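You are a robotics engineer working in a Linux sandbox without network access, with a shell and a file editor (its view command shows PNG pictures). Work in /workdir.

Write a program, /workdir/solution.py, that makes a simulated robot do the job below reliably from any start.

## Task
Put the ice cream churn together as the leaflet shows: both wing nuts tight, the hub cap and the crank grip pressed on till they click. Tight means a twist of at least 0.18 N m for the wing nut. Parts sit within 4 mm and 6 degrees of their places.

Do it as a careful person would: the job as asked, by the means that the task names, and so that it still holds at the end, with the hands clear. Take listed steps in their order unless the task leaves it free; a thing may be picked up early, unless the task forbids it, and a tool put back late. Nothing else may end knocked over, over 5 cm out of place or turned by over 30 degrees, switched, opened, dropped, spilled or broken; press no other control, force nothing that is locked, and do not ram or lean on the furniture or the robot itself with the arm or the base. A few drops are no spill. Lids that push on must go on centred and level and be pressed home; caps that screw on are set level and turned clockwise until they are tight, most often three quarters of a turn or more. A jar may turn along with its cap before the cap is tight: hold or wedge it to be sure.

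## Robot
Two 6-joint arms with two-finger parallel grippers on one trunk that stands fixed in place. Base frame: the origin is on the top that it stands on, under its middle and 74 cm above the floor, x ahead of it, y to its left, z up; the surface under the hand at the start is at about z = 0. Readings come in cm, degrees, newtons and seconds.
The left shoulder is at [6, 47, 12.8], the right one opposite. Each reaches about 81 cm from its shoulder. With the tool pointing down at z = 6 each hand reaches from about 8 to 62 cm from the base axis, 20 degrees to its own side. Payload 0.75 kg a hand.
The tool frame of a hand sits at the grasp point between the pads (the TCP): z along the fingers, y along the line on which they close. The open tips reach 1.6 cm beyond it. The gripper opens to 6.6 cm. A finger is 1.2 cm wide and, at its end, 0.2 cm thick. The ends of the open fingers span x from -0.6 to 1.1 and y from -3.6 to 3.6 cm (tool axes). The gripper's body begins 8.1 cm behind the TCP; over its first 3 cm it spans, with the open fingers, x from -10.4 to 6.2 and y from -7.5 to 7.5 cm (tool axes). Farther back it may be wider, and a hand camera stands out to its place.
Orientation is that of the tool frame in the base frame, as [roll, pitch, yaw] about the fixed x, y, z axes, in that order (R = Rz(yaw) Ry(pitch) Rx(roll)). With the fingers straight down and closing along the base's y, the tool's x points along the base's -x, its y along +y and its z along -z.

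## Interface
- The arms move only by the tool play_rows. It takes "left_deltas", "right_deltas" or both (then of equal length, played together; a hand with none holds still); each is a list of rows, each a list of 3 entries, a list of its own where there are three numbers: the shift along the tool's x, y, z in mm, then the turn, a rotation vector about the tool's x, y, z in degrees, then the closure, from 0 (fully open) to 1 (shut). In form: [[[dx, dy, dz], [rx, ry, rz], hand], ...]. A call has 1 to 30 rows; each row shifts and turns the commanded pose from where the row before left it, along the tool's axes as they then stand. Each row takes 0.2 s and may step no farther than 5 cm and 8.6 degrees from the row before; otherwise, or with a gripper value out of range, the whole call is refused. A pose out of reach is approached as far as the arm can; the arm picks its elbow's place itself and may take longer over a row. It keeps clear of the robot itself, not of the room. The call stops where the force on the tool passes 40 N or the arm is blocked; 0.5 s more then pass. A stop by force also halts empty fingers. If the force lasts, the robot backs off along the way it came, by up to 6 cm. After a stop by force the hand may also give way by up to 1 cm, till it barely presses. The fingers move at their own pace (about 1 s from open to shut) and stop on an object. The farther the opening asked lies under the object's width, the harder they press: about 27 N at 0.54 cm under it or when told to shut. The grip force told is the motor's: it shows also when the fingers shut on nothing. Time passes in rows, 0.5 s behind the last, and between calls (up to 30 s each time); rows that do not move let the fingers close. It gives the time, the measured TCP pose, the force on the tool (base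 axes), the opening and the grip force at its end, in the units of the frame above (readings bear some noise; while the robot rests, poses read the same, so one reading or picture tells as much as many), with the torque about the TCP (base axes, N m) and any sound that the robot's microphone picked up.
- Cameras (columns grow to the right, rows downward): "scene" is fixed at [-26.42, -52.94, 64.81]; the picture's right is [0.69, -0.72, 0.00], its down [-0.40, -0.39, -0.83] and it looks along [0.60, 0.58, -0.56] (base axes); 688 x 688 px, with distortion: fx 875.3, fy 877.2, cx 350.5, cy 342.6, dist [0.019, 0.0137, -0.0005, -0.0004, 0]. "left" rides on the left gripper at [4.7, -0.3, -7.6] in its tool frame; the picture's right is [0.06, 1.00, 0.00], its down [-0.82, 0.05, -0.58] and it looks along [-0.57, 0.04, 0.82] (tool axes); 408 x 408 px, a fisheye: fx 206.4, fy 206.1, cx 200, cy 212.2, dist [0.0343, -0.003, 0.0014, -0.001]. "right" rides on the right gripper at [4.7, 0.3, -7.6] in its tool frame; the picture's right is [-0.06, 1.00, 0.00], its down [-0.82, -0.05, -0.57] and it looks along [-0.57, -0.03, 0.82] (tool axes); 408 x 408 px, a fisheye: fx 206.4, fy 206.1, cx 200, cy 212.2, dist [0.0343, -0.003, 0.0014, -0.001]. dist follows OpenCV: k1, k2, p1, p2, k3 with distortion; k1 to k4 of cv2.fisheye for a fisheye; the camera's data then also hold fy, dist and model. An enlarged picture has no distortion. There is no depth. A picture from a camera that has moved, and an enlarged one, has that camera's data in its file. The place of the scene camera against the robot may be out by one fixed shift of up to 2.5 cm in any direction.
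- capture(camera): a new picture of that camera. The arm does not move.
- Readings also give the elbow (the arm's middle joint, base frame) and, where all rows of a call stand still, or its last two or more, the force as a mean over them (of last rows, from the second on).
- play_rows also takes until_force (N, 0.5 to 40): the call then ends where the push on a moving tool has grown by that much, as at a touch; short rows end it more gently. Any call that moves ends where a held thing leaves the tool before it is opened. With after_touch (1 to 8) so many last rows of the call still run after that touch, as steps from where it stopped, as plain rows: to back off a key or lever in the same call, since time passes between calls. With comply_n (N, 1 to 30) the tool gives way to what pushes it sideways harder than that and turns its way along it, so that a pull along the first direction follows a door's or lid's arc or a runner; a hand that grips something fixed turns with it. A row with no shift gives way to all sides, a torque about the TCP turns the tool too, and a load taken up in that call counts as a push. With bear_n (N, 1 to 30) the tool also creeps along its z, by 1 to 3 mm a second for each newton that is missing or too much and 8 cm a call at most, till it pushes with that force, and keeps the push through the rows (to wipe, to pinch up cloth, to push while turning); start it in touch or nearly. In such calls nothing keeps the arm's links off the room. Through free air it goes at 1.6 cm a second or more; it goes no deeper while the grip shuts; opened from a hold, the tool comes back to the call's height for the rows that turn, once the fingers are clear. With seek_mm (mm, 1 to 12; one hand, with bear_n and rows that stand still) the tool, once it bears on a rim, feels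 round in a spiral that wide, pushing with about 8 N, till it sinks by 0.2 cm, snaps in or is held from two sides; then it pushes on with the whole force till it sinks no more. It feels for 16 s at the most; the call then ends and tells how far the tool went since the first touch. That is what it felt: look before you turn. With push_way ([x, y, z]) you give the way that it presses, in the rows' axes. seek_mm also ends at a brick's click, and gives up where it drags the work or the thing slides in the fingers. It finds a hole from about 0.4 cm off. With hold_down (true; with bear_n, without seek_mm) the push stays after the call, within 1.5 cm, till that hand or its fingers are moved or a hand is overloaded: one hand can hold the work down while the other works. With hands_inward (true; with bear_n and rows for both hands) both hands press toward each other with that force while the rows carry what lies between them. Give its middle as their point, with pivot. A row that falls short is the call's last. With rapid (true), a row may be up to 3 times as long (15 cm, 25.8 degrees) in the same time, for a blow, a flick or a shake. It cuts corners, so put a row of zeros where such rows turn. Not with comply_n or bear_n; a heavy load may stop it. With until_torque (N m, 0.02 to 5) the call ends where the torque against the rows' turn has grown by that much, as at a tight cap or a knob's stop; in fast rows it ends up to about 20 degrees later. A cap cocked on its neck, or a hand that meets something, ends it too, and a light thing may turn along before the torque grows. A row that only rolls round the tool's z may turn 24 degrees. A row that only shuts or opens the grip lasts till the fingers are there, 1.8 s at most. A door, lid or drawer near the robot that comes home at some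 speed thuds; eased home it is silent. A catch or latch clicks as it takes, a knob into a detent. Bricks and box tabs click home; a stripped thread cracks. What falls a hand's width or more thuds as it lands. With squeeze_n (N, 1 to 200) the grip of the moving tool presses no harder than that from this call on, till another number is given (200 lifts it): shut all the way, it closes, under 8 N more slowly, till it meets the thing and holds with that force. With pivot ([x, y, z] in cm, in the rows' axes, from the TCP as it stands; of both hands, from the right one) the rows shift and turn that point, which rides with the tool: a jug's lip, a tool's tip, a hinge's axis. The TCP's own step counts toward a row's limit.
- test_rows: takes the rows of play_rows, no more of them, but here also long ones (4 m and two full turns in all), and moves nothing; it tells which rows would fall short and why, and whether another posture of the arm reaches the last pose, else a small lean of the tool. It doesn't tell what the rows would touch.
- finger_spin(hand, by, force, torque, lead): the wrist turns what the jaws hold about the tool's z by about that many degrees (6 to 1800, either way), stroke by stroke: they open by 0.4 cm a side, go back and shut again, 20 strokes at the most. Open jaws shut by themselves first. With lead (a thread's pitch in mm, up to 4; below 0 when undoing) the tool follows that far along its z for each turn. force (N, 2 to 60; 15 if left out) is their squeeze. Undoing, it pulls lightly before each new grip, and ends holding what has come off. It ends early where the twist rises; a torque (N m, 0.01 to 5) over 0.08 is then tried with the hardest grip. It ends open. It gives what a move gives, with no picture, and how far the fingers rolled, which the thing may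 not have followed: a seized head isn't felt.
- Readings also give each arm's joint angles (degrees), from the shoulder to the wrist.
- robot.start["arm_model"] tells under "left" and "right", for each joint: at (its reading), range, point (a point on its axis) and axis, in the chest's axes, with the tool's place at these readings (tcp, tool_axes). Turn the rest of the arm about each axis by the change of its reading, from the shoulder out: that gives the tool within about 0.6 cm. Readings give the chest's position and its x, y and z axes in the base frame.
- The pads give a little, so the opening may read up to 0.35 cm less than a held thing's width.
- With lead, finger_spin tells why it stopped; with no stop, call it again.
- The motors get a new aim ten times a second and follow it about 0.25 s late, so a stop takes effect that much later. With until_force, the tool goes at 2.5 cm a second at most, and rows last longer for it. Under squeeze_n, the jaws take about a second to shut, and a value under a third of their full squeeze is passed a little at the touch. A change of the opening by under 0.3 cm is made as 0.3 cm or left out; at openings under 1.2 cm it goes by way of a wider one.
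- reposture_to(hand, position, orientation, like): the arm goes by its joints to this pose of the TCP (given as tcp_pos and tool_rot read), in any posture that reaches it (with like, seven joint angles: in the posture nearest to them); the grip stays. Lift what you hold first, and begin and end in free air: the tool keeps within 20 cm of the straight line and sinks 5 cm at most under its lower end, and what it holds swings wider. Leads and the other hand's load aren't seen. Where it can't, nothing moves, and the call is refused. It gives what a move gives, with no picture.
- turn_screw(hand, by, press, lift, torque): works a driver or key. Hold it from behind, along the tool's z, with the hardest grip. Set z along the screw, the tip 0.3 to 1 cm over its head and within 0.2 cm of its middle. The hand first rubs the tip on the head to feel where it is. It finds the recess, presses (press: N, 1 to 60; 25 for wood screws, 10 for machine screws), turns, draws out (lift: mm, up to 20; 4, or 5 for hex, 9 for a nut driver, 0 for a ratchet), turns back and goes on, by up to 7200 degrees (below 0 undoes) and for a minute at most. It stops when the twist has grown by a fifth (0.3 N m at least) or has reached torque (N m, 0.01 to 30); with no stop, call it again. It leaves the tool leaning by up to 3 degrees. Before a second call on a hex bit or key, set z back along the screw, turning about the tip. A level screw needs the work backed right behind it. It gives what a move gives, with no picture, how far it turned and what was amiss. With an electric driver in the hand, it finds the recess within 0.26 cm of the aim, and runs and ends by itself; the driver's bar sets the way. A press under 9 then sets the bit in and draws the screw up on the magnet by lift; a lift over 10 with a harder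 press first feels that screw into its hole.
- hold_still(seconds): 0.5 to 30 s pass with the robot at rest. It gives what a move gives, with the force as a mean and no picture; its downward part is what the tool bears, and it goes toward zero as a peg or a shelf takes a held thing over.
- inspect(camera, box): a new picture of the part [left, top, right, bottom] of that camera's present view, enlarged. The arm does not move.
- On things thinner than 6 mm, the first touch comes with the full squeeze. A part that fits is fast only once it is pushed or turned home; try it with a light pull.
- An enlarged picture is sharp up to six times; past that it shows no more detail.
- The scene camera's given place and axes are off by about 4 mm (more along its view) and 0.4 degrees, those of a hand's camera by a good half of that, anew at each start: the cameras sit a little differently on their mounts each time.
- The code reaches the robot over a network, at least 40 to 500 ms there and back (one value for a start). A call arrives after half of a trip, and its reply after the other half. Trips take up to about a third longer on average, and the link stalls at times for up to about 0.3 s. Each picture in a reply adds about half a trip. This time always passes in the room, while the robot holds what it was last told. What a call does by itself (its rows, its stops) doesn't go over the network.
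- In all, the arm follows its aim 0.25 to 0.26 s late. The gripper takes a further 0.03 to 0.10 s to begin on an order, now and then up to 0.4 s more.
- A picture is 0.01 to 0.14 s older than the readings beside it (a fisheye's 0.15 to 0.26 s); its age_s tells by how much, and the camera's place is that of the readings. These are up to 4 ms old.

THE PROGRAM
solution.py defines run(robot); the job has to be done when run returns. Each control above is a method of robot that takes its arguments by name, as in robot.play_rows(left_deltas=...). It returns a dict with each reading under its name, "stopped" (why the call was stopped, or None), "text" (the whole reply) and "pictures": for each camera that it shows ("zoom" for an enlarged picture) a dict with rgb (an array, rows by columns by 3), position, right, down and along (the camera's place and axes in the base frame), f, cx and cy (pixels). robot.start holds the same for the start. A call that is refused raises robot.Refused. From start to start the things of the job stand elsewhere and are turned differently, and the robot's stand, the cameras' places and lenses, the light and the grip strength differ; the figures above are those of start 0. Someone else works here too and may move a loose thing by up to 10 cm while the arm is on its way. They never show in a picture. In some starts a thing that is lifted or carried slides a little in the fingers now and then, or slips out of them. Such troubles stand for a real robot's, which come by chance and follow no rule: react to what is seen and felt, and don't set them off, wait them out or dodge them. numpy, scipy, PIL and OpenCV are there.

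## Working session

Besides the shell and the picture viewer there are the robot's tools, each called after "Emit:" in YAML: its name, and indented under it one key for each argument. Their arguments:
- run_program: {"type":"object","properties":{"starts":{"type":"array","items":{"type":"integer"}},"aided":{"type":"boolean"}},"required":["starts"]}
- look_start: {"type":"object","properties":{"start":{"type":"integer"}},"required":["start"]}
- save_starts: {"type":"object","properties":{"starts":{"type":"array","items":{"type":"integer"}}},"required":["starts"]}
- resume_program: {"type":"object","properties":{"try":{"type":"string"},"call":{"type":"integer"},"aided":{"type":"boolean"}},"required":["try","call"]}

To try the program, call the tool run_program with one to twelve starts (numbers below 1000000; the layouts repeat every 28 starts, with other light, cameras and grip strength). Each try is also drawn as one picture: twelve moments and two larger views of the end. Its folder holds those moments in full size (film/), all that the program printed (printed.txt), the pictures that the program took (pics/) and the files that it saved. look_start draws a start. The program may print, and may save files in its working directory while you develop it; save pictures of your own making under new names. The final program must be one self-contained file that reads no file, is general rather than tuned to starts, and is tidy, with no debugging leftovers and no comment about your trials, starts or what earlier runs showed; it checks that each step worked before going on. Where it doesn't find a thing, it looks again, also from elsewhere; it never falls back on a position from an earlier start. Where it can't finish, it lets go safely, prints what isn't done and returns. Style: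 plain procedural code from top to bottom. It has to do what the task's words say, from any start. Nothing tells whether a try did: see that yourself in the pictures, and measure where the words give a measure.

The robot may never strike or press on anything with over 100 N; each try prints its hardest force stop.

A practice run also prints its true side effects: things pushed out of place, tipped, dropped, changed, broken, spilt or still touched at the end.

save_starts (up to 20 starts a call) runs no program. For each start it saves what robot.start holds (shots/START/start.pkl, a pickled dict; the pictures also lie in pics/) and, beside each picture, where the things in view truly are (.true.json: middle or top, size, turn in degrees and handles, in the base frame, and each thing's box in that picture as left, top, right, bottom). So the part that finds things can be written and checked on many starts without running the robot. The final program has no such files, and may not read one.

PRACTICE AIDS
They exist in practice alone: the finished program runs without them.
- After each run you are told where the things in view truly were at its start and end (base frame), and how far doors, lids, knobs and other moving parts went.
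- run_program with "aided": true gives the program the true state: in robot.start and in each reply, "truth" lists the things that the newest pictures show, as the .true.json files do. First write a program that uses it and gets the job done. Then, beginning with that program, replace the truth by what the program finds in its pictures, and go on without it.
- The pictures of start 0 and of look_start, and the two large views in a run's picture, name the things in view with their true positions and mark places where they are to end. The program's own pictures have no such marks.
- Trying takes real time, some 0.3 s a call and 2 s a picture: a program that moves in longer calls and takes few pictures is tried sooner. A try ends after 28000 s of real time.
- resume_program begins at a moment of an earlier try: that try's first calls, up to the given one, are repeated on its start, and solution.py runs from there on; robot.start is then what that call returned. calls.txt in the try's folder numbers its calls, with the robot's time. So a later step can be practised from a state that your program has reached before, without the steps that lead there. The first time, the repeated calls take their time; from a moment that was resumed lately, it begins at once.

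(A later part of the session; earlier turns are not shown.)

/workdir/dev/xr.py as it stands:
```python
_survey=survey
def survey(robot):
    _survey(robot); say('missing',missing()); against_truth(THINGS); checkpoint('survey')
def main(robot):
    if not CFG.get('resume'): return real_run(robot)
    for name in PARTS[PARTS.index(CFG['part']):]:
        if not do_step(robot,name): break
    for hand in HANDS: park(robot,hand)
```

```bash
cd /workdir; wc -l parts/*.py dev/hooks.py dev/common.py dev/xr.py; cat parts/a_geometry.py parts/b_models.py
```

```text
  166 parts/a_geometry.py
  188 parts/b_models.py
  190 parts/c_edges.py
  190 parts/d_belief.py
  228 parts/e_planning.py
  198 parts/f_motion.py
  216 parts/g_search.py
  302 parts/h_skills.py
   93 parts/i_job.py
   72 dev/hooks.py
   38 dev/common.py
    8 dev/xr.py
 1889 total
"""Put the ice cream churn together with two arms.

Every part has a model whose edges are fitted to the pictures. One Kalman filter keeps the places of the
parts together with the errors of the cameras and arms. Lengths are in cm, angles in degrees.
"""
import cv2
import numpy as np
from scipy.spatial.transform import Rotation

rad, deg = np.radians, np.degrees


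# ---------------------------------------------------------------- poses: 4 x 4 matrices, or stacks of them

def shift(x, y=None, z=None):
    p = np.asarray(x, float) if y is None else np.stack(np.broadcast_arrays(x, y, z), -1)
    T = np.tile(np.eye(4), p.shape[:-1] + (1, 1))
    T[..., :3, 3] = p
    return T


def about(i, j, angle):
    a = rad(angle)
    T = np.tile(np.eye(4), np.shape(a) + (1, 1))
    T[..., i, i] = T[..., j, j] = np.cos(a)
    T[..., j, i], T[..., i, j] = np.sin(a), -np.sin(a)
    return T


def rx(angle):
    return about(1, 2, angle)


def ry(angle):
    return about(2, 0, angle)


def rz(angle):
    return about(0, 1, angle)


def pose(R, p=(0, 0, 0)):
    T = shift(p)
    T[:3, :3] = R[:3, :3]
    return T


def inv(T):
    return np.linalg.inv(T)


def apply(T, P):
    return np.asarray(P) @ T[:3, :3].T + T[:3, 3]


def norm(v):
    return np.linalg.norm(v, axis=-1)


def unit(v):
    return np.asarray(v) / (norm(v)[..., None] + 1e-12)


def wrap(angle, period=360):
    return (angle + period / 2) % period - period / 2


def turn(vector):
    return pose(cv2.Rodrigues(rad(np.asarray(vector, float)))[0])


def turn_of(T):
    return Rotation.from_matrix(T[:3, :3]).as_rotvec(degrees=True)


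def heading(v):
    return deg(np.arctan2(v[..., 1], v[..., 0]))


def lean(T):
    """The angle between a frame's z axis and the vertical."""
    return deg(np.arccos(np.clip(T[..., 2, 2], -1, 1)))


def skew(v):
    return np.array([[0, -v[2], v[1]], [v[2], 0, -v[0]], [-v[1], v[0], 0]])


def twist(x):
    """The pose that a screw motion (shift, turn in radians) leads to."""
    a, K = norm(x[3:]) + 1e-6, skew(x[3:])
    carry = np.eye(3) + (1 - np.cos(a)) / a ** 2 * K + (a - np.sin(a)) / a ** 3 * K @ K
    return pose(turn(deg(x[3:])), carry @ x[:3])


def adjoint(T):
    """Carries a twist from the frame T into its parent frame."""
    R = T[:3, :3]
    return np.block([[R, skew(T[:3, 3]) @ R], [np.zeros((3, 3)), R]])


def spread(T, length, angle):
    """Six twists: shifts along the axes of T and turns about them, of the given sizes."""
    return adjoint(T) * np.r_[np.broadcast_to(length, 3), rad(np.broadcast_to(angle, 3))]


def between(A, B, parts):
    """Poses on the straight way from A to B, at these parts of it."""
    v = turn_of(inv(A) @ B)
    return np.array([pose(A @ turn(v * t), A[:3, 3] + (B[:3, 3] - A[:3, 3]) * t) for t in parts])


# ---------------------------------------------------------------- the arms

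HANDS = ('left', 'right')
SHOULDER = {'left': np.array([6, 47, 12.8]), 'right': np.array([6, -47, 12.8])}
UPPER_ARM, FOREARM, WRIST_TO_TCP = 30.594, 30.0, 20.0
JOINT_LOW = np.array([-170, -75, 16, -160, 14, -170])
JOINT_HIGH = np.array([170, 77, 158, 160, 121, 170])
JOINT_AXES = (2, 1, 1, 2, 1, 2)
FULL_OPENING = 6.6


def links(hand, q):
    """The frames of the six joints; the last one lies at the TCP."""
    waist = shift(SHOULDER[hand]) @ rz(q[..., 0])
    shoulder = waist @ ry(q[..., 1])
    elbow = shoulder @ shift(0, 0, UPPER_ARM) @ ry(q[..., 2])
    forearm = elbow @ shift(0, 0, FOREARM) @ rz(q[..., 3])
    wrist = forearm @ ry(q[..., 4])
    return waist, shoulder, elbow, forearm, wrist, wrist @ rz(q[..., 5]) @ shift(0, 0, WRIST_TO_TCP)


def forward(hand, q):
    return links(hand, q)[5]


def inverse(hand, T):
    """Joint angles for tool poses; beyond its reach the arm comes out stretched, which is out of range."""
    w = T[..., :3, 3] - T[..., :3, 2] * WRIST_TO_TCP - SHOULDER[hand]
    d, waist = norm(w), heading(w)
    elbow = deg(np.arccos(np.clip((d * d - UPPER_ARM ** 2 - FOREARM ** 2) / (2 * UPPER_ARM * FOREARM), -1, 1)))
    rise = np.arccos(np.clip((d * d + UPPER_ARM ** 2 - FOREARM ** 2) / (2 * UPPER_ARM * d), -1, 1))
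    shoulder = deg(np.arctan2(norm(w[..., :2]), w[..., 2]) - rise)
    M = ry(-shoulder - elbow) @ rz(-waist) @ T
    roll = deg(np.arctan2(M[..., 2, 1], -M[..., 2, 0]))
    return np.stack([waist, shoulder, elbow, heading(M[..., :3, 2]), lean(M), roll], -1)


def joint_room(q):
    """How far the joints are from the nearest end of their range."""
    return np.minimum(q - JOINT_LOW, JOINT_HIGH - q).min(-1)


def joint_twists(hand, q):
    """The tool's twist in the base frame for one degree of each joint."""
    return rad(np.stack([adjoint(F)[:, 3 + k] for F, k in zip(links(hand, q), JOINT_AXES)], 1))


def read_pose(reply, hand):
    return pose(Rotation.from_euler('xyz', reply[hand + '_tool_rot'], degrees=True).as_matrix(), reply[hand + '_tcp_pos'])


def pointing(bearing, tilt):
    """A tool that points down, tilted toward a bearing; a positive tilt lowers the camera's side."""
    return rz(bearing) @ ry(180 - np.asarray(tilt))


# ---------------------------------------------------------------- meshes, for the edges that a camera sees

def circle(r, x=0.0, n=32):
    t = np.arange(n) * 2 * np.pi / n
    return r * (1 + (np.pi / n) ** 2 / 3) * np.stack([np.cos(t), np.sin(t)], 1) + [x, 0]


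def slab(hx, hy, r=0.0, x=0.0, y=0.0):
    """The outline of a rectangle of these half sizes, with corners of radius r."""
    n = 6 if r else 1
    t = np.concatenate([np.linspace(0, np.pi / 2, n) + i * np.pi / 2 for i in range(4)])
    corners = np.repeat([[1, 1], [-1, 1], [-1, -1], [1, -1]], n, 0) * [hx - r, hy - r]
    return corners + r * np.stack([np.cos(t), np.sin(t)], 1) + [x, y]


def level(outline, z):
    return np.column_stack([outline, np.full(len(outline), z)])


def loft(rings, hides=True):
    """A skin over rings of points. Each edge names its two points and its two faces."""
    rings = np.array(rings, float)
    a = np.arange(rings.shape[0] * rings.shape[1]).reshape(rings.shape[:2])
    b = np.roll(a, -1, 1)
    faces = np.stack([a[:-1], b[:-1], b[1:], a[1:]], -1).reshape(-1, 4)
    edges = np.vstack([np.stack([a[1:-1], b[1:-1], a[:-2], a[1:-1]], -1).reshape(-1, 4),
                       np.stack([a[:-1], a[1:], a[:-1], np.roll(a[:-1], 1, 1)], -1).reshape(-1, 4)])
    return dict(points=rings.reshape(-1, 3), faces=faces, edges=edges, hides=np.full(len(faces), hides))


def capped(rings):
    ends = [ring.mean(0) + (ring - ring.mean(0)) * 1e-3 for ring in (rings[0], rings[-1])]
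    return loft([ends[0], *rings, ends[1]])


def lathe(*profile, x=0.0, n=32):
    return loft([level(circle(max(r, 1e-3), x, n), z) for r, z in profile])


def prism(outline, z0, z1):
    return capped([level(outline, z0), level(outline, z1)])


def hole(outline, z0, z1):
    wider = outline + (outline - outline.mean(0)) * 0.05
    return loft([level(wider, z1), level(outline, z1), level(outline, z0), level(wider, z0)], hides=False)


def moved(piece, T):
    return dict(piece, points=apply(T, piece['points']))


def mesh(*pieces):
    first_point = np.cumsum([0] + [len(p['points']) for p in pieces])
    first_face = np.cumsum([0] + [len(p['faces']) for p in pieces])
    V = np.vstack([p['points'] for p in pieces])
    F = np.vstack([p['faces'] + i for p, i in zip(pieces, first_point)])
    E = np.vstack([p['edges'] + [i, i, j, j] for p, i, j in zip(pieces, first_point, first_face)])
    N = unit(1e6 * np.cross(V[F[:, 2]] - V[F[:, 0]], V[F[:, 3]] - V[F[:, 1]]))
    middle = (V.min(0) + V.max(0)) / 2
    return dict(points=V, faces=F, edges=E, normals=N, offsets=(N * V[F].mean(1)).sum(1),
                hides=np.concatenate([p['hides'] for p in pieces]), sharp=(N[E[:, 2]] * N[E[:, 3]]).sum(1) < 0.91,
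                middle=middle, radius=norm(V - middle).max())


# ---------------------------------------------------------------- the parts; each has its origin under its axis

STUD_X, STUD_TOP, CRANK_THROW, LEAFLET_SLOPE = 8.2, 17.56, 5.0, 60.0
WING = np.array([(0.74, 0.17), (1.19, 0.32), (1.78, 1.11), (1.77, 1.69), (1.49, 1.93), (1.12, 1.78), (0.68, 0.98)])
PADDLE = (prism(slab(0.355, 0.2, x=2.175), 0, 9.07), prism(slab(0.71, 0.2, x=1.11), 0, 0.78),
          prism(slab(0.71, 0.2, x=1.11), 8.1, 8.9))
MESHES = {
    'tub': mesh(lathe((0, 0.1), (6.58, 0.1), (6.58, 1.05), (5.72, 1.05), (5.86, 2.78), (5.89, 2.78), (5.97, 3.78),
                      (5.94, 3.78), (6.24, 7.6), (6.27, 7.6), (6.35, 8.6), (6.32, 8.6), (6.4, 9.68), (5.52, 9.68),
                      (4.8, 1.05), (0, 1.05), n=48),
                lathe((4.32, 1.2), (4.32, 3.12), (3.5, 3.12), (3.1, 1.9), (3.1, 1.2)),
                *[prism(slab(0.88, 1.05, 0.2, x), 0.3, 15.38) for x in (STUD_X, -STUD_X)],
                *[lathe((0.3, 15.38), (0.3, 17.41), (0.18, STUD_TOP), (0, STUD_TOP), x=x, n=16) for x in (STUD_X, -STUD_X)]),
    'can': mesh(lathe((0, 0), (2.945, 0), (2.945, 11.52), (2.71, 11.52), (2.71, 0.3), (0, 0.3), n=48)),
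    'dasher': mesh(lathe((0, 0), (0.5, 0), (0.5, 15.48), (0, 15.48), n=24), prism(slab(0.34, 0.34), 15.48, 16.85),
                   lathe((0.3, 16.85), (0.3, 17.85), (0.22, 17.95), (0, 17.95), n=16),
                   *[moved(piece, rz(a)) for piece in PADDLE for a in (0, 90, 180, 270)]),
    'lid': mesh(lathe((0.54, 0.1), (0.54, 0), (2.52, 0), (2.52, 0.6), (3.0, 0.6), (3.0, 0.91), (1.2, 0.91), (1.2, 2.19),
                      (0.54, 2.19), (0.54, 0.1), n=40)),
    'bridge': mesh(prism(slab(9.585, 1.683, 0.81), 0, 1.08), hole(circle(1.0), 0, 1.08),
                   *[hole(circle(0.365, x, 24), 0, 1.08) for x in (STUD_X, -STUD_X)]),
    'bush': mesh(lathe((0.6, 0.1), (0.6, 0), (0.91, 0), (0.91, 1.0), (1.342, 1.0), (1.342, 2.01), (0.6, 2.01), (0.6, 0.1))),
    'nut': mesh(lathe((0.41, 0.1), (0.41, 0), (0.78, 0), (0.78, 1.0), (0.41, 1.0), (0.41, 0.1)),
                *[moved(prism(WING, -0.19, 0.19), rz(a) @ rx(90)) for a in (0, 180)]),
    'crank': mesh(lathe((0, 0), (1.187, 0), (1.187, 1.35), (0, 1.35)), hole(slab(0.376, 0.376), 0, 1.35),
                  prism(slab(2.86, 0.72, 0.719, 2.86), 0, 0.7),
                  lathe((0.4, 0.7), (0.4, 2.66), (0.32, 2.74), (0, 2.74), x=CRANK_THROW, n=24)),
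    'cap': mesh(lathe((0, 0), (0.942, 0), (0.942, 1.39), (0.6, 1.69), (0, 1.69))),
    'grip': mesh(lathe((0, 1.5), (0.42, 1.5), (0.42, 0), (1.05, 0), (1.055, 2.12), (1.3, 3.0), (1.2, 3.7), (0.7, 4.1), (0, 4.1))),
    'block': mesh(prism(slab(8.5, 4.0, 0.3), 0, 2.4)),
    'leaflet': mesh(moved(prism(slab(21, 15.0, y=15.0), -0.3, 0), rx(LEAFLET_SLOPE))),
}

# The room that each takes up, as rounded boxes: x of the middle, half length, half width, corner radius, bottom, top.
BOXES = {
    'tub': [(0, 6.5, 6.5, 6.5, 0, 9.7), *[(x, 0.9, 1.05, 0.2, 0, 15.4) for x in (STUD_X, -STUD_X)],
            *[(x, 0.3, 0.3, 0.3, 15.4, STUD_TOP) for x in (STUD_X, -STUD_X)]],
    'can': [(0, 2.95, 2.95, 2.95, 0, 11.55)],
    'dasher': [(0, 2.55, 2.55, 2.55, 0, 9.1), (0, 0.5, 0.5, 0.5, 9.1, 17.95)],
    'lid': [(0, 3, 3, 3, 0, 0.91), (0, 1.2, 1.2, 1.2, 0.91, 2.2)],
    'bridge': [(0, 9.6, 1.7, 0.8, 0, 1.08)],
    'bush': [(0, 1.35, 1.35, 1.35, 0, 2.0)],
    'nut': [(0, 0.78, 0.78, 0.78, 0, 1.0), (0, 1.78, 0.2, 0.1, 0.5, 1.93)],
    'crank': [(0, 1.19, 1.19, 1.19, 0, 1.35), (2.86, 2.86, 0.72, 0.7, 0, 0.7), (CRANK_THROW, 0.4, 0.4, 0.4, 0.7, 2.75)],
    'cap': [(0, 0.95, 0.95, 0.95, 0, 1.7)],
    'grip': [(0, 1.05, 1.05, 1.05, 0, 2.3), (0, 1.3, 1.3, 1.3, 2.3, 4.1)],
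    'block': [(0, 8.5, 4.0, 0.3, 0, 2.4)],
}
ROUND = ('can', 'lid', 'bush', 'cap', 'grip')
# The turn about its axis after which each looks the same.
SYMMETRY = {'tub': 180, 'block': 180, 'leaflet': 360, 'dasher': 90, 'bridge': 180, 'nut': 180, 'crank': 360, **dict.fromkeys(ROUND, 15)}
# The tilts about its x axis at which each can rest, the upright one first.
RESTING_TILTS = {'tub': (0,), 'block': (0,), 'leaflet': (0,), 'can': (0, 90, 180), 'dasher': (0, 90), 'lid': (0, 180), 'bridge': (0,),
                 'bush': (0, 90, 180), 'nut': (0, 90), 'crank': (0,), 'cap': (0, 90, 180), 'grip': (0, 85)}


def kind(name):
    return name.split()[-1]


def on_table(name, T):
    """The pose, raised or lowered until the part touches the table."""
    return shift(0, 0, -apply(T, MESHES[kind(name)]['points'])[:, 2].min()) @ T


RESTS = {name: [on_table(name, rx(tilt) @ shift(-MESHES[name]['middle'])) for tilt in tilts]
         for name, tilts in RESTING_TILTS.items()}


# ---------------------------------------------------------------- the hands

# Sections of a finger in the tool's frame: z, its span in x, and its span in y beyond half the opening.
FINGER = np.array([(-7.4, -2.6, 1.9, 0.55, 3.2), (-5.4, -2.5, 2.5, 0.45, 3.5), (-4.1, -2.1, 2.8, 0.4, 3.5),
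                   (-3.2, -1.65, 1.86, 0.38, 2.18), (-1.4, -0.98, 1.5, 0.18, 1.35), (1.6, -0.14, 0.9, 0.0, 0.02)])
# Balls (x, y, z, radius) that cover the rail, the camera, its unused twin mount and the wrist; and the mast.
HAND_BALLS = np.array([(x, y, -9.4, 2.0) for x in (-1.2, 1.2) for y in np.linspace(-6, 6, 7)]
                      + [(5.1, 0, -8.6, 1.6), (3.4, 0, -10.2, 1.6), (-9.2, 1, -11.2, 3.3), (-9.2, -1, -11.2, 3.3),
                         (-5, 0, -12, 2.5), (0, 0, -12.8, 3.6), (0, 0, -16.5, 3.9), (0, 0, -20, 4.6)])
MAST_BALLS = np.array([(-0.22 * z, 0, z, 5.3 if z < 8 else 2.8) for z in np.arange(1.0, 70, 3)])
CAMERA_MOUNT = {'left': shift(4.717, -0.285, -7.548) @ turn([-28.072, -26.426, 83.634]),
                'right': shift(4.694, 0.29, -7.531) @ turn([-26.864, -28.53, 90.214])}


def finger_rings(opening, side, sections=FINGER, fat=0.0):
    return [level(slab((x1 - x0) / 2 + fat, (y1 - y0) / 2 + fat, 0, (x0 + x1) / 2, side * (opening + y0 + y1) / 2), z)
            for z, x0, x1, y0, y1 in sections]


def finger_mesh(opening, fat=0.0):
    return mesh(*[capped(finger_rings(opening, side, fat=fat)) for side in (1, -1)])


def fingertip_mesh(opening):
    return mesh(*[loft(finger_rings(opening, side, FINGER[-3:])) for side in (1, -1)],
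                *[capped(finger_rings(opening, side, FINGER[[-1, -1]] + [[-0.02, 0, 0, 0, 0], [0] * 5])) for side in (1, -1)])


def finger_points(opening):
    heights = (1.6, 1.1, 0.5, -0.3, -1.4, -2.4, -3.4, -4.5, -5.6, -6.6)
    sections = np.array([np.interp(heights, FINGER[:, 0], column) for column in FINGER.T]).T
    corners = np.array([ring for side in (1, -1) for ring in finger_rings(opening, side, sections)])
    return level(np.concatenate([corners, (corners + np.roll(corners, 1, 1)) / 2]).reshape(-1, 3), 0)


def hand_balls(opening):
    return np.vstack([finger_points(opening), HAND_BALLS])


def arm_balls(hand, q):
    """Balls along the upper arm and the forearm, in the base frame."""
    _, shoulder, elbow, wrist = [F[..., None, :3, 3] for F in links(hand, q)[:4]]
    t = np.linspace(0, 1, 8)[:-1, None]
    middles = np.concatenate([shoulder + (elbow - shoulder) * t, elbow + (wrist - elbow) * t], -2)
    radii = np.array([5, 4.5, 4.5, 5, 5.5, 6.5, 7, 6.5, 5, 4.3, 4.3, 4, 3.7, 3.7])[:, None]
    return np.concatenate([middles, np.broadcast_to(radii, middles.shape[:-1] + (1,))], -1)


def carried(T, balls):
    """The balls, moved by a pose or by each of a stack of poses."""
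    middles = balls[:, :3] @ np.swapaxes(T[..., :3, :3], -1, -2) + T[..., None, :3, 3]
    return np.concatenate([middles, np.broadcast_to(balls[:, 3:], middles.shape[:-1] + (1,))], -1)
```

```bash
cd /workdir; cat parts/c_edges.py parts/d_belief.py
```

```text
# ---------------------------------------------------------------- fitting a mesh to a picture

TONES = np.array([[1 / 3, 1 / 3, 1 / 3], [1.5, -1.5, 0], [0.6, 0.6, -1.2]], np.float32).T


def given_pose(picture):
    U, _, V = np.linalg.svd(np.array([picture['right'], picture['down'], picture['along']]).T)
    return pose(U @ V, picture['position'])


def pixels(picture, X):
    """Where points, given in the camera's frame, show in its picture."""
    d = picture.get('dist')
    if picture.get('model') == 'fisheye':
        r = norm(X[..., :2]) + 1e-12
        t = np.arctan2(r, X[..., 2])
        s = t * np.polyval([d[3], d[2], d[1], d[0], 1], t * t) / r
        x, y = X[..., 0] * s, X[..., 1] * s
    else:
        depth = np.maximum(X[..., 2], 1e-3)
        x, y = X[..., 0] / depth, X[..., 1] / depth
        if d is not None:
            r2 = np.minimum(x * x + y * y, 2)
            k = np.polyval([d[4], d[1], d[0], 1], r2)
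            x, y = (x * k + 2 * d[2] * x * y + d[3] * (r2 + 2 * x * x), y * k + d[2] * (r2 + 2 * y * y) + 2 * d[3] * x * y)
    return np.stack([picture['f'] * x + picture['cx'], picture.get('fy', picture['f']) * y + picture['cy']], -1)


def in_view(picture, X, border=3):
    u = pixels(picture, X)
    inside = ((u > border) & (u < len(picture['rgb']) - 1 - border)).all(-1)
    return inside & (X[..., 2] > 0.45 * norm(X))


def pixel_rates(picture, X):
    """How the points' pixels move with a twist in the camera's frame (points x 2 x 6)."""
    rates = np.stack([(pixels(picture, X + e) - pixels(picture, X - e)) / 2e-3 for e in np.eye(3) * 1e-3], -1)
    return np.concatenate([rates, np.cross(X[:, None], rates)], -1)


def behind_mesh(X, shape, T):
    """Which points does the mesh hide? The points and its pose are in the camera's frame."""
    hidden = np.zeros(len(X), bool)
    if not behind_balls(X, np.r_[apply(T, shape['middle']), shape['radius']][None]).any():
        return hidden
    f = np.flatnonzero(shape['hides'] & (shape['normals'] @ inv(T)[:3, 3] > shape['offsets']))
    quads = apply(T, shape['points'])[shape['faces'][f]]
    u = (X[:, :2] / np.maximum(X[:, 2:], 1e-3)).astype(np.float32)
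    w = (quads[..., :2] / np.maximum(quads[..., 2:], 1e-3)).astype(np.float32)
    low, high = w.min(1), w.max(1)
    near = (low <= u.max(0)).all(1) & (high >= u.min(0)).all(1) & (quads[..., 2].max(1) > 0)
    quads, low, high, f = quads[near], low[near], high[near], f[near]
    i, j = np.nonzero((u[:, :1] >= low[:, 0]) & (u[:, :1] <= high[:, 0]) & (u[:, 1:] >= low[:, 1]) & (u[:, 1:] <= high[:, 1]))
    inside = (np.einsum('nkc,nc->nk', np.cross(quads, np.roll(quads, -1, 1))[j], X[i]) <= 0).all(1)
    depth = ((X[i] - quads[j, 0]) * (shape['normals'][f[j]] @ T[:3, :3].T)).sum(1)
    hidden[i[inside & (depth < -0.004)]] = True
    return hidden


def behind_balls(X, balls):
    along = np.clip(unit(X) @ balls[:, :3].T, 0, norm(X)[:, None])
    return (norm(unit(X)[:, None] * along[..., None] - balls[:, :3]) < balls[:, 3]).any(1)


def outline(picture, shape, T, meshes=(), balls=np.zeros((0, 4)), most=250):
    """Points on the edges that the camera sees of a mesh, and the edges' directions, in the mesh's frame."""
    E = shape['edges']
    front = shape['normals'] @ inv(T)[:3, 3] > shape['offsets']
    E = E[(front[E[:, 2]] != front[E[:, 3]]) | (shape['sharp'] & front[E[:, 2]])]
    A, B = shape['points'][E[:, 0]], shape['points'][E[:, 1]]
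    XA, XB = apply(T, A), apply(T, B)
    length = np.minimum(norm(pixels(picture, XA) - pixels(picture, XB)), 1500) * (np.minimum(XA, XB)[:, 2] > 0.5) + 1e-6
    total = np.cumsum(length)
    t = np.arange(1.5, total[-1], max(3, total[-1] / (5 * most)))
    i = np.searchsorted(total, t)
    P, D = B[i] + (A - B)[i] * ((total[i] - t) / length[i])[:, None], unit(B - A)[i]
    X = apply(T, P + 0.004 * unit(shape['normals'][E[i, 2]] + shape['normals'][E[i, 3]]))
    keep = np.flatnonzero(in_view(picture, X))
    keep = keep[~behind_balls(X[keep], balls)]
    for other, place in [(shape, T), *meshes]:
        keep = keep[~behind_mesh(X[keep], other, place)]
    if len(keep) > most:
        keep = keep[np.linspace(0, len(keep) - 1, most).astype(int)]
    return P[keep], D[keep]


def edge_pixels(picture, T, P, D):
    """The pixels of edge points and the edges' normals there."""
    u = pixels(picture, apply(T, P))
    return u, unit(pixels(picture, apply(T, P + 0.01 * D)) - u)[:, ::-1] * [1, -1]


def smooth(picture):
    if 'smooth' not in picture:
        picture['smooth'] = cv2.GaussianBlur(picture['rgb'].astype(np.float32), (0, 0), 0.75) + 14
    return picture['smooth']


def tone_steps(picture, u, n, reach):
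    """The four sharpest steps of tone along each normal: their offsets and strengths."""
    s = np.arange(-reach - 3, reach + 3.1, 0.5)
    sideways = n[:, None, None, ::-1] * [-1, 1] * np.linspace(-3, 3, 5)[:, None, None]
    grid = (u[:, None, None] + n[:, None, None] * s[:, None] + sideways).astype(np.float32).reshape(len(u), -1, 2)
    rows = cv2.remap(smooth(picture), grid, None, cv2.INTER_LINEAR, borderMode=cv2.BORDER_REPLICATE)
    rows = rows.reshape(len(u), 5, len(s), 3).mean(1)
    mean = cv2.GaussianBlur((rows[:, 3:] + rows[:, :-3]) / 2, (31, 1), 5, borderType=cv2.BORDER_REPLICATE)
    step = norm((rows[:, 3:] - rows[:, :-3]) / mean @ TONES)
    shading = np.minimum(cv2.blur(step, (21, 1), borderType=cv2.BORDER_REPLICATE), 0.04)[:, 1:-1]
    before, here, after = step[:, :-2], step[:, 1:-1], step[:, 2:]
    strength = np.maximum(here - shading - 0.006, 0) * ((here > before) & (here >= after))
    offset = s[1:-4] + 0.75 + 0.25 * (before - after) / np.minimum(before + after - 2 * here, -1e-9) * (strength > 0)
    best = np.argsort(-strength, 1)[:, :4]
    return np.take_along_axis(offset, best, 1), np.take_along_axis(strength / (strength + 0.04), best, 1)


def edge_maps(picture, shrink):
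    """For twelve directions of the normal, how strong an edge lies at each pixel of the shrunk picture."""
    if ('edges', shrink) not in picture:
        tones = np.log(smooth(picture)) @ TONES
        tones[..., 1:] = cv2.GaussianBlur(np.ascontiguousarray(tones[..., 1:]), (0, 0), 0.6)
        tones = cv2.resize(tones, None, fx=1 / shrink, fy=1 / shrink, interpolation=cv2.INTER_AREA)
        gx, gy = cv2.Sobel(tones, -1, 1, 0, scale=0.25), cv2.Sobel(tones, -1, 0, 1, scale=0.25)
        xx, yy, xy = (gx * gx).sum(2), (gy * gy).sum(2), (gx * gy).sum(2)
        step, angle = np.sqrt(xx + yy), np.arctan2(2 * xy, xx - yy)
        step = np.maximum(step - np.minimum(cv2.blur(step, (9, 9)), 0.05) - 0.008, 0)
        maps = [step / (step + 0.04) * np.maximum(np.cos(angle - k * np.pi / 6), 0) ** 3 for k in range(12)]
        picture['edges', shrink] = np.stack([cv2.GaussianBlur(cv2.dilate(m, np.ones((3, 3))), (0, 0), 0.8) for m in maps])
    return picture['edges', shrink]


def slide(picture, u, n, steps, shrink):
    """How well the edge points match for each shift of up to so many steps of the shrunk picture."""
    maps = edge_maps(picture, shrink)
    if picture.get(('padded', shrink), (-1,))[0] < steps:
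        picture['padded', shrink] = steps, np.pad(maps, ((0, 0), (steps, steps), (steps, steps)), constant_values=0.15)
    pad, padded = picture['padded', shrink]
    corners = np.clip(np.round((u + 0.5) / shrink - 0.5).astype(int), 0, maps.shape[1] - 1) + pad - steps
    score = np.zeros((2 * steps + 1, 2 * steps + 1), np.float32)
    for (x, y), k in zip(corners, np.round(heading(n) / 15).astype(int) % 12):
        score += padded[k, y:y + 2 * steps + 1, x:x + 2 * steps + 1]
    return score / len(u)


def rough_fit(picture, T, A, P, D):
    """Searches the poses twist(A y) T on a grid, for y of unit spread. Gives the best y and its grain in pixels."""
    u, n = edge_pixels(picture, T, P, D)
    rates = pixel_rates(picture, apply(T, P)) @ A
    gain = np.linalg.pinv(rates.mean(0), 1e-3)
    bending = np.einsum('nc,nck->nk', n, rates - rates @ gain @ rates.mean(0))
    _, sizes, modes = np.linalg.svd(bending / np.sqrt(len(P)), full_matrices=False)
    reach = 3 * np.linalg.norm(rates.mean(0), 2)
    if reach < 4 and sizes[0] < 1.5:
        return np.zeros(6), 1
    shrink = int(np.clip(min(max(reach / 20, sizes[0] / 2), np.ptp(u, axis=0).max() / 28), 1, 6))
    steps = int(min(reach / shrink + 2, 70))
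    shifts = np.stack(np.meshgrid(*[np.arange(-steps, steps + 1) * shrink] * 2), -1) @ gain.T
    counts = np.minimum((1.1 * sizes[:3] / shrink + 0.4).astype(int), (4, 2, 1))
    axes = [np.arange(-k, k + 1) * 2.4 / (k + 0.5) for k in counts]
    best = -np.inf, None
    for y in np.stack(np.meshgrid(*axes), -1).reshape(-1, 3) @ modes[:3]:
        if norm(y) < 3:
            score = slide(picture, *edge_pixels(picture, twist(A @ y) @ T, P, D), steps, shrink)
            score = score - 0.008 * ((shifts + y) ** 2).sum(-1)
            if score.max() > best[0]:
                best = score.max(), y + shifts.reshape(-1, 6)[score.argmax()]
    return best[1], shrink


def fine_fit(picture, shape, T, A, blockers, y, grain):
    """Draws the edges onto the picture's. Gives y, its information and the share of edges met."""
    widths = [w for w in (7, 5, 3.5, 2.5) if w < 1.5 * grain + 1.2] + [1.8, 1.3, 1.0, 0.8]
    for k, width in enumerate(widths):
        if k % 2 == 0 or width < 1:
            P, D = outline(picture, shape, twist(A @ y) @ T, *blockers)
            if len(P) < 12:
                return y, np.eye(6), None
            u, n = edge_pixels(picture, twist(A @ y) @ T, P, D)
            offsets, strengths = tone_steps(picture, u, n, int(2.5 * width) + 1)
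        for _ in range(3):
            X = apply(twist(A @ y) @ T, P)
            gaps = offsets - ((pixels(picture, X) - u) * n).sum(1)[:, None]
            pulls = strengths ** 2 * np.exp(-0.5 * (gaps / width) ** 2)
            gap, met = (pulls * gaps).sum(1) / (pulls.sum(1) + 1e-12), pulls.sum(1) / (pulls.sum(1) + 0.15)
            J = np.einsum('nc,nck->nk', n, pixel_rates(picture, X)) @ A
            weighted = J.T * met / (3 + width ** 2)
            information = np.eye(6) + weighted @ J
            y = y + np.linalg.solve(information, weighted @ gap - y)
    return y, information, float(met.mean())


# ---------------------------------------------------------------- what is believed about the room

# Each frame has a pose in its parent frame and six rows of the filter's square root for that pose's error.
PARTS = ('can', 'dasher', 'lid', 'bridge', 'bush', 'first nut', 'second nut', 'crank', 'cap', 'grip')
THINGS = ('tub', 'block', 'leaflet') + PARTS
FRAMES = ('scene',) + tuple(hand + end for hand in HANDS for end in (' stand', '', ' camera', ' fingers')) + THINGS
ROWS = {name: slice(6 * i, 6 * i + 6) for i, name in enumerate(FRAMES)}
JOINT_ROWS = {hand: slice(6 * len(FRAMES) + 12 * i, 6 * len(FRAMES) + 12 * i + 12) for i, hand in enumerate(HANDS)}
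root = np.zeros((6 * len(FRAMES) + 24,) * 2)
frames, arms = {}, {}
MATCH = 0.52


def weight_share(hand, q):
    """How much of its greatest load each joint bears from the arm's own weight."""
    F, twists = links(hand, q), joint_twists(hand, q)
    load = np.zeros(6)
    for point, mass, joints in ((F[2][:3, 3], 0.5, 2), (F[3][:3, 3], 0.6, 3), (apply(F[5], (0, 0, -11)), 0.4, 6)):
        load[:joints] -= mass * deg(twists[:3].T + np.cross(twists[3:].T, point))[:joints, 2]
    return load / (1, 70, 33, 3.6, 3.6, 1)


def joint_error_map(hand, q):
    """A joint's true angle differs from its reading by an offset and by its give under the arm's weight."""
    return np.hstack([np.eye(6), np.diag(weight_share(hand, q))])


def locate(name):
    """A frame's pose in the room, and its error as a twist for each of the filter's independent variables."""
    if name is None:
        return np.eye(4), np.zeros((6, len(root)))
    T, J = locate(frames[name]['parent'])
    if name in HANDS:
        errors = joint_error_map(name, arms[name]['joints'])
        q = arms[name]['joints'] + errors @ arms[name]['errors']
        J = J + adjoint(T) @ joint_twists(name, q) @ errors @ root[JOINT_ROWS[name]]
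        T = T @ forward(name, q)
    T = T @ frames[name]['pose']
    return T, J + adjoint(T) @ root[ROWS[name]]


def place_of(name):
    return locate(name)[0]


def doubt(name, other):
    """The greatest standard error of where one frame lies from another."""
    (T, J), (_, other_J) = locate(name), locate(other)
    return np.linalg.norm((adjoint(inv(T)) @ (J - other_J))[:3], 2)


def loosen(name, length, angle, about_pose=np.eye(4)):
    """Allows for a shift and a turn of these sizes that may have happened unseen."""
    extra = np.zeros((len(root), 6))
    extra[ROWS[name]] = spread(about_pose, length, angle)
    root[:] = np.linalg.qr(np.hstack([root, extra]).T, 'r').T


def assume(name, parent, T, length, angle, about_pose=np.eye(4)):
    frames[name] = dict(parent=parent, pose=T)
    root[ROWS[name]] = 0
    loosen(name, length, angle, about_pose)


def assume_resting(name, T, length, angle):
    """The thing rests on the table at about this pose; on its side it may have rolled."""
    middle = MESHES[kind(name)]['middle']
    assume(name, None, T, (length, length, 0.03), (0.3, 0.3, angle), inv(T) @ shift(apply(T, middle)))
    if abs(T[2, 2]) < 0.5:
        loosen(name, 0, (1.5, 1.5, 12 if kind(name) == 'nut' else 0))


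def attach(name, parent):
    """From now on the frame goes along with another one."""
    (T, J), (parent_T, parent_J) = locate(name), locate(parent)
    frames[name] = dict(parent=parent, pose=inv(parent_T) @ T)
    root[ROWS[name]] = adjoint(inv(T)) @ (J - parent_J)


def relabel(name, symmetry):
    """Describes a symmetrical part by another of its equal frames."""
    frames[name]['pose'] = frames[name]['pose'] @ symmetry
    root[ROWS[name]] = adjoint(inv(symmetry)) @ root[ROWS[name]]


def correct(step):
    for name, frame in frames.items():
        frame['pose'] = frame['pose'] @ twist(step[ROWS[name]])
    for hand in HANDS:
        arms[hand]['errors'] = arms[hand]['errors'] + step[JOINT_ROWS[hand]]


def take_joints(hand, q):
    """Notes new joint readings. The arm's small unmodelled error changes as it travels."""
    arm = arms[hand]
    arm['joints'] = q
    travel = norm(q - arm['joints_when_seen'])
    if travel > 0.3:
        kept = np.exp(-travel / 50)
        frames[hand]['pose'] = between(np.eye(4), frames[hand]['pose'], [kept])[0]
        root[ROWS[hand]] *= kept
        loosen(hand, 0.06 * np.sqrt(1 - kept ** 2), 0.14 * np.sqrt(1 - kept ** 2), shift(0, 0, -8))
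        arm['joints_when_seen'] = q


def begin_belief(start):
    frames.clear()
    root[:] = 0
    for hand in HANDS:
        T = read_pose(start, hand)
        q = inverse(hand, T)
        arms[hand] = dict(joints=q, joints_when_seen=q, errors=np.zeros(12), opening=start[hand + '_gripper_width'],
                          given_mount=inv(T) @ given_pose(start['pictures'][hand]), lens=start['pictures'][hand])
        root[JOINT_ROWS[hand], JOINT_ROWS[hand]] = np.diag([2.5] * 6 + [0.8] * 6)
    assume('scene', None, given_pose(start['pictures']['scene']), 1.2, 0.4)
    frames['scene']['lens'] = start['pictures']['scene']
    for hand in HANDS:
        assume(hand + ' stand', None, np.eye(4), 0.6, 0.3, shift(SHOULDER[hand]))
        assume(hand, hand + ' stand', np.eye(4), 0.06, 0.14, shift(0, 0, -8))
        assume(hand + ' camera', hand, CAMERA_MOUNT[hand], (0.17, 0.17, 0.3), 0.3)
        assume(hand + ' fingers', hand, np.eye(4), 0.02, 0.1)


def shape_of(name):
    return fingertip_mesh(arms[name.split()[0]]['opening']) if kind(name) == 'fingers' else MESHES[kind(name)]


def blockers_in(camera, name):
    """The meshes and balls, in the camera's frame, that may hide the named thing."""
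    view = inv(place_of(camera))
    meshes = [(shape_of(other), view @ place_of(other)) for other in THINGS if other in frames and other != name]
    balls = [np.zeros((0, 4))]
    for hand in HANDS:
        T = view @ place_of(hand)
        if name != hand + ' fingers':
            meshes.append((finger_mesh(arms[hand]['opening'], 0.07), T))
        if camera != hand + ' camera':
            balls += [carried(T, HAND_BALLS), carried(view, arm_balls(hand, arms[hand]['joints']))]
    return meshes, np.vstack(balls + [carried(view, MAST_BALLS)])


def snapshot():
    return root.copy(), {name: dict(frame) for name, frame in frames.items()}, [arms[hand]['errors'] for hand in HANDS]


def go_back(saved):
    root[:] = saved[0]
    frames.clear()
    frames.update({name: dict(frame) for name, frame in saved[1].items()})
    for hand, errors in zip(HANDS, saved[2]):
        arms[hand]['errors'] = errors


def measure(picture, name, enough=MATCH, slack=None):
    """Fits a thing to a picture and, if it matches, learns from that. Gives the share of its edges that were met, or
    None where too little of it shows. With slack (the arguments of loosen) it allows for more than was expected."""
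    shape, camera, saved = shape_of(name), picture['camera'], snapshot()
    if slack:
        loosen(*slack)
    for last in (False, False, True):
        (T, J), (C, camera_J) = locate(name), locate(camera)
        T, B = inv(C) @ T, adjoint(inv(C)) @ (J - camera_J)
        blockers = blockers_in(camera, name)
        P, D = outline(picture, shape, T, *blockers, most=120)
        score = None
        if len(P) < 16 or (doubt(name, camera) > 1 and in_view(picture, apply(T, shape['points'])).mean() < 0.75):
            break
        middle, size = apply(T, P.mean(0)), np.ptp(P, axis=0).max()
        blur = 0.008 + 0.25 * norm(middle) / picture['f']
        tipping = 0.1 + deg(blur / size)
        unsure = np.column_stack([spread(T @ shift(P.mean(0)), blur, (tipping, tipping, 4 if kind(name) in ROUND else tipping)),
                                  np.r_[middle * blur / size, 0, 0, 0]])
        A = np.linalg.cholesky(B @ B.T + unsure @ unsure.T)
        y, information, score = fine_fit(picture, shape, T, A, blockers, *rough_fit(picture, T, A, P, D))
        if score is None or norm(y) > 5:
            score = score and min(score, 0.3)
            break
        gain = np.linalg.solve(A, B).T
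        step = root @ gain @ y
        done = last or max(norm(step[rows][:3]) + 15 * norm(step[rows][3:]) for rows in ROWS.values()) < 1.5
        if score < enough * (1 if done else 0.8):
            break
        correct(step)
        if done:
            root[:] = root @ np.linalg.cholesky(np.eye(len(root)) - gain @ (np.eye(6) - inv(information)) @ gain.T)
            return score
    go_back(saved)
    return score
```

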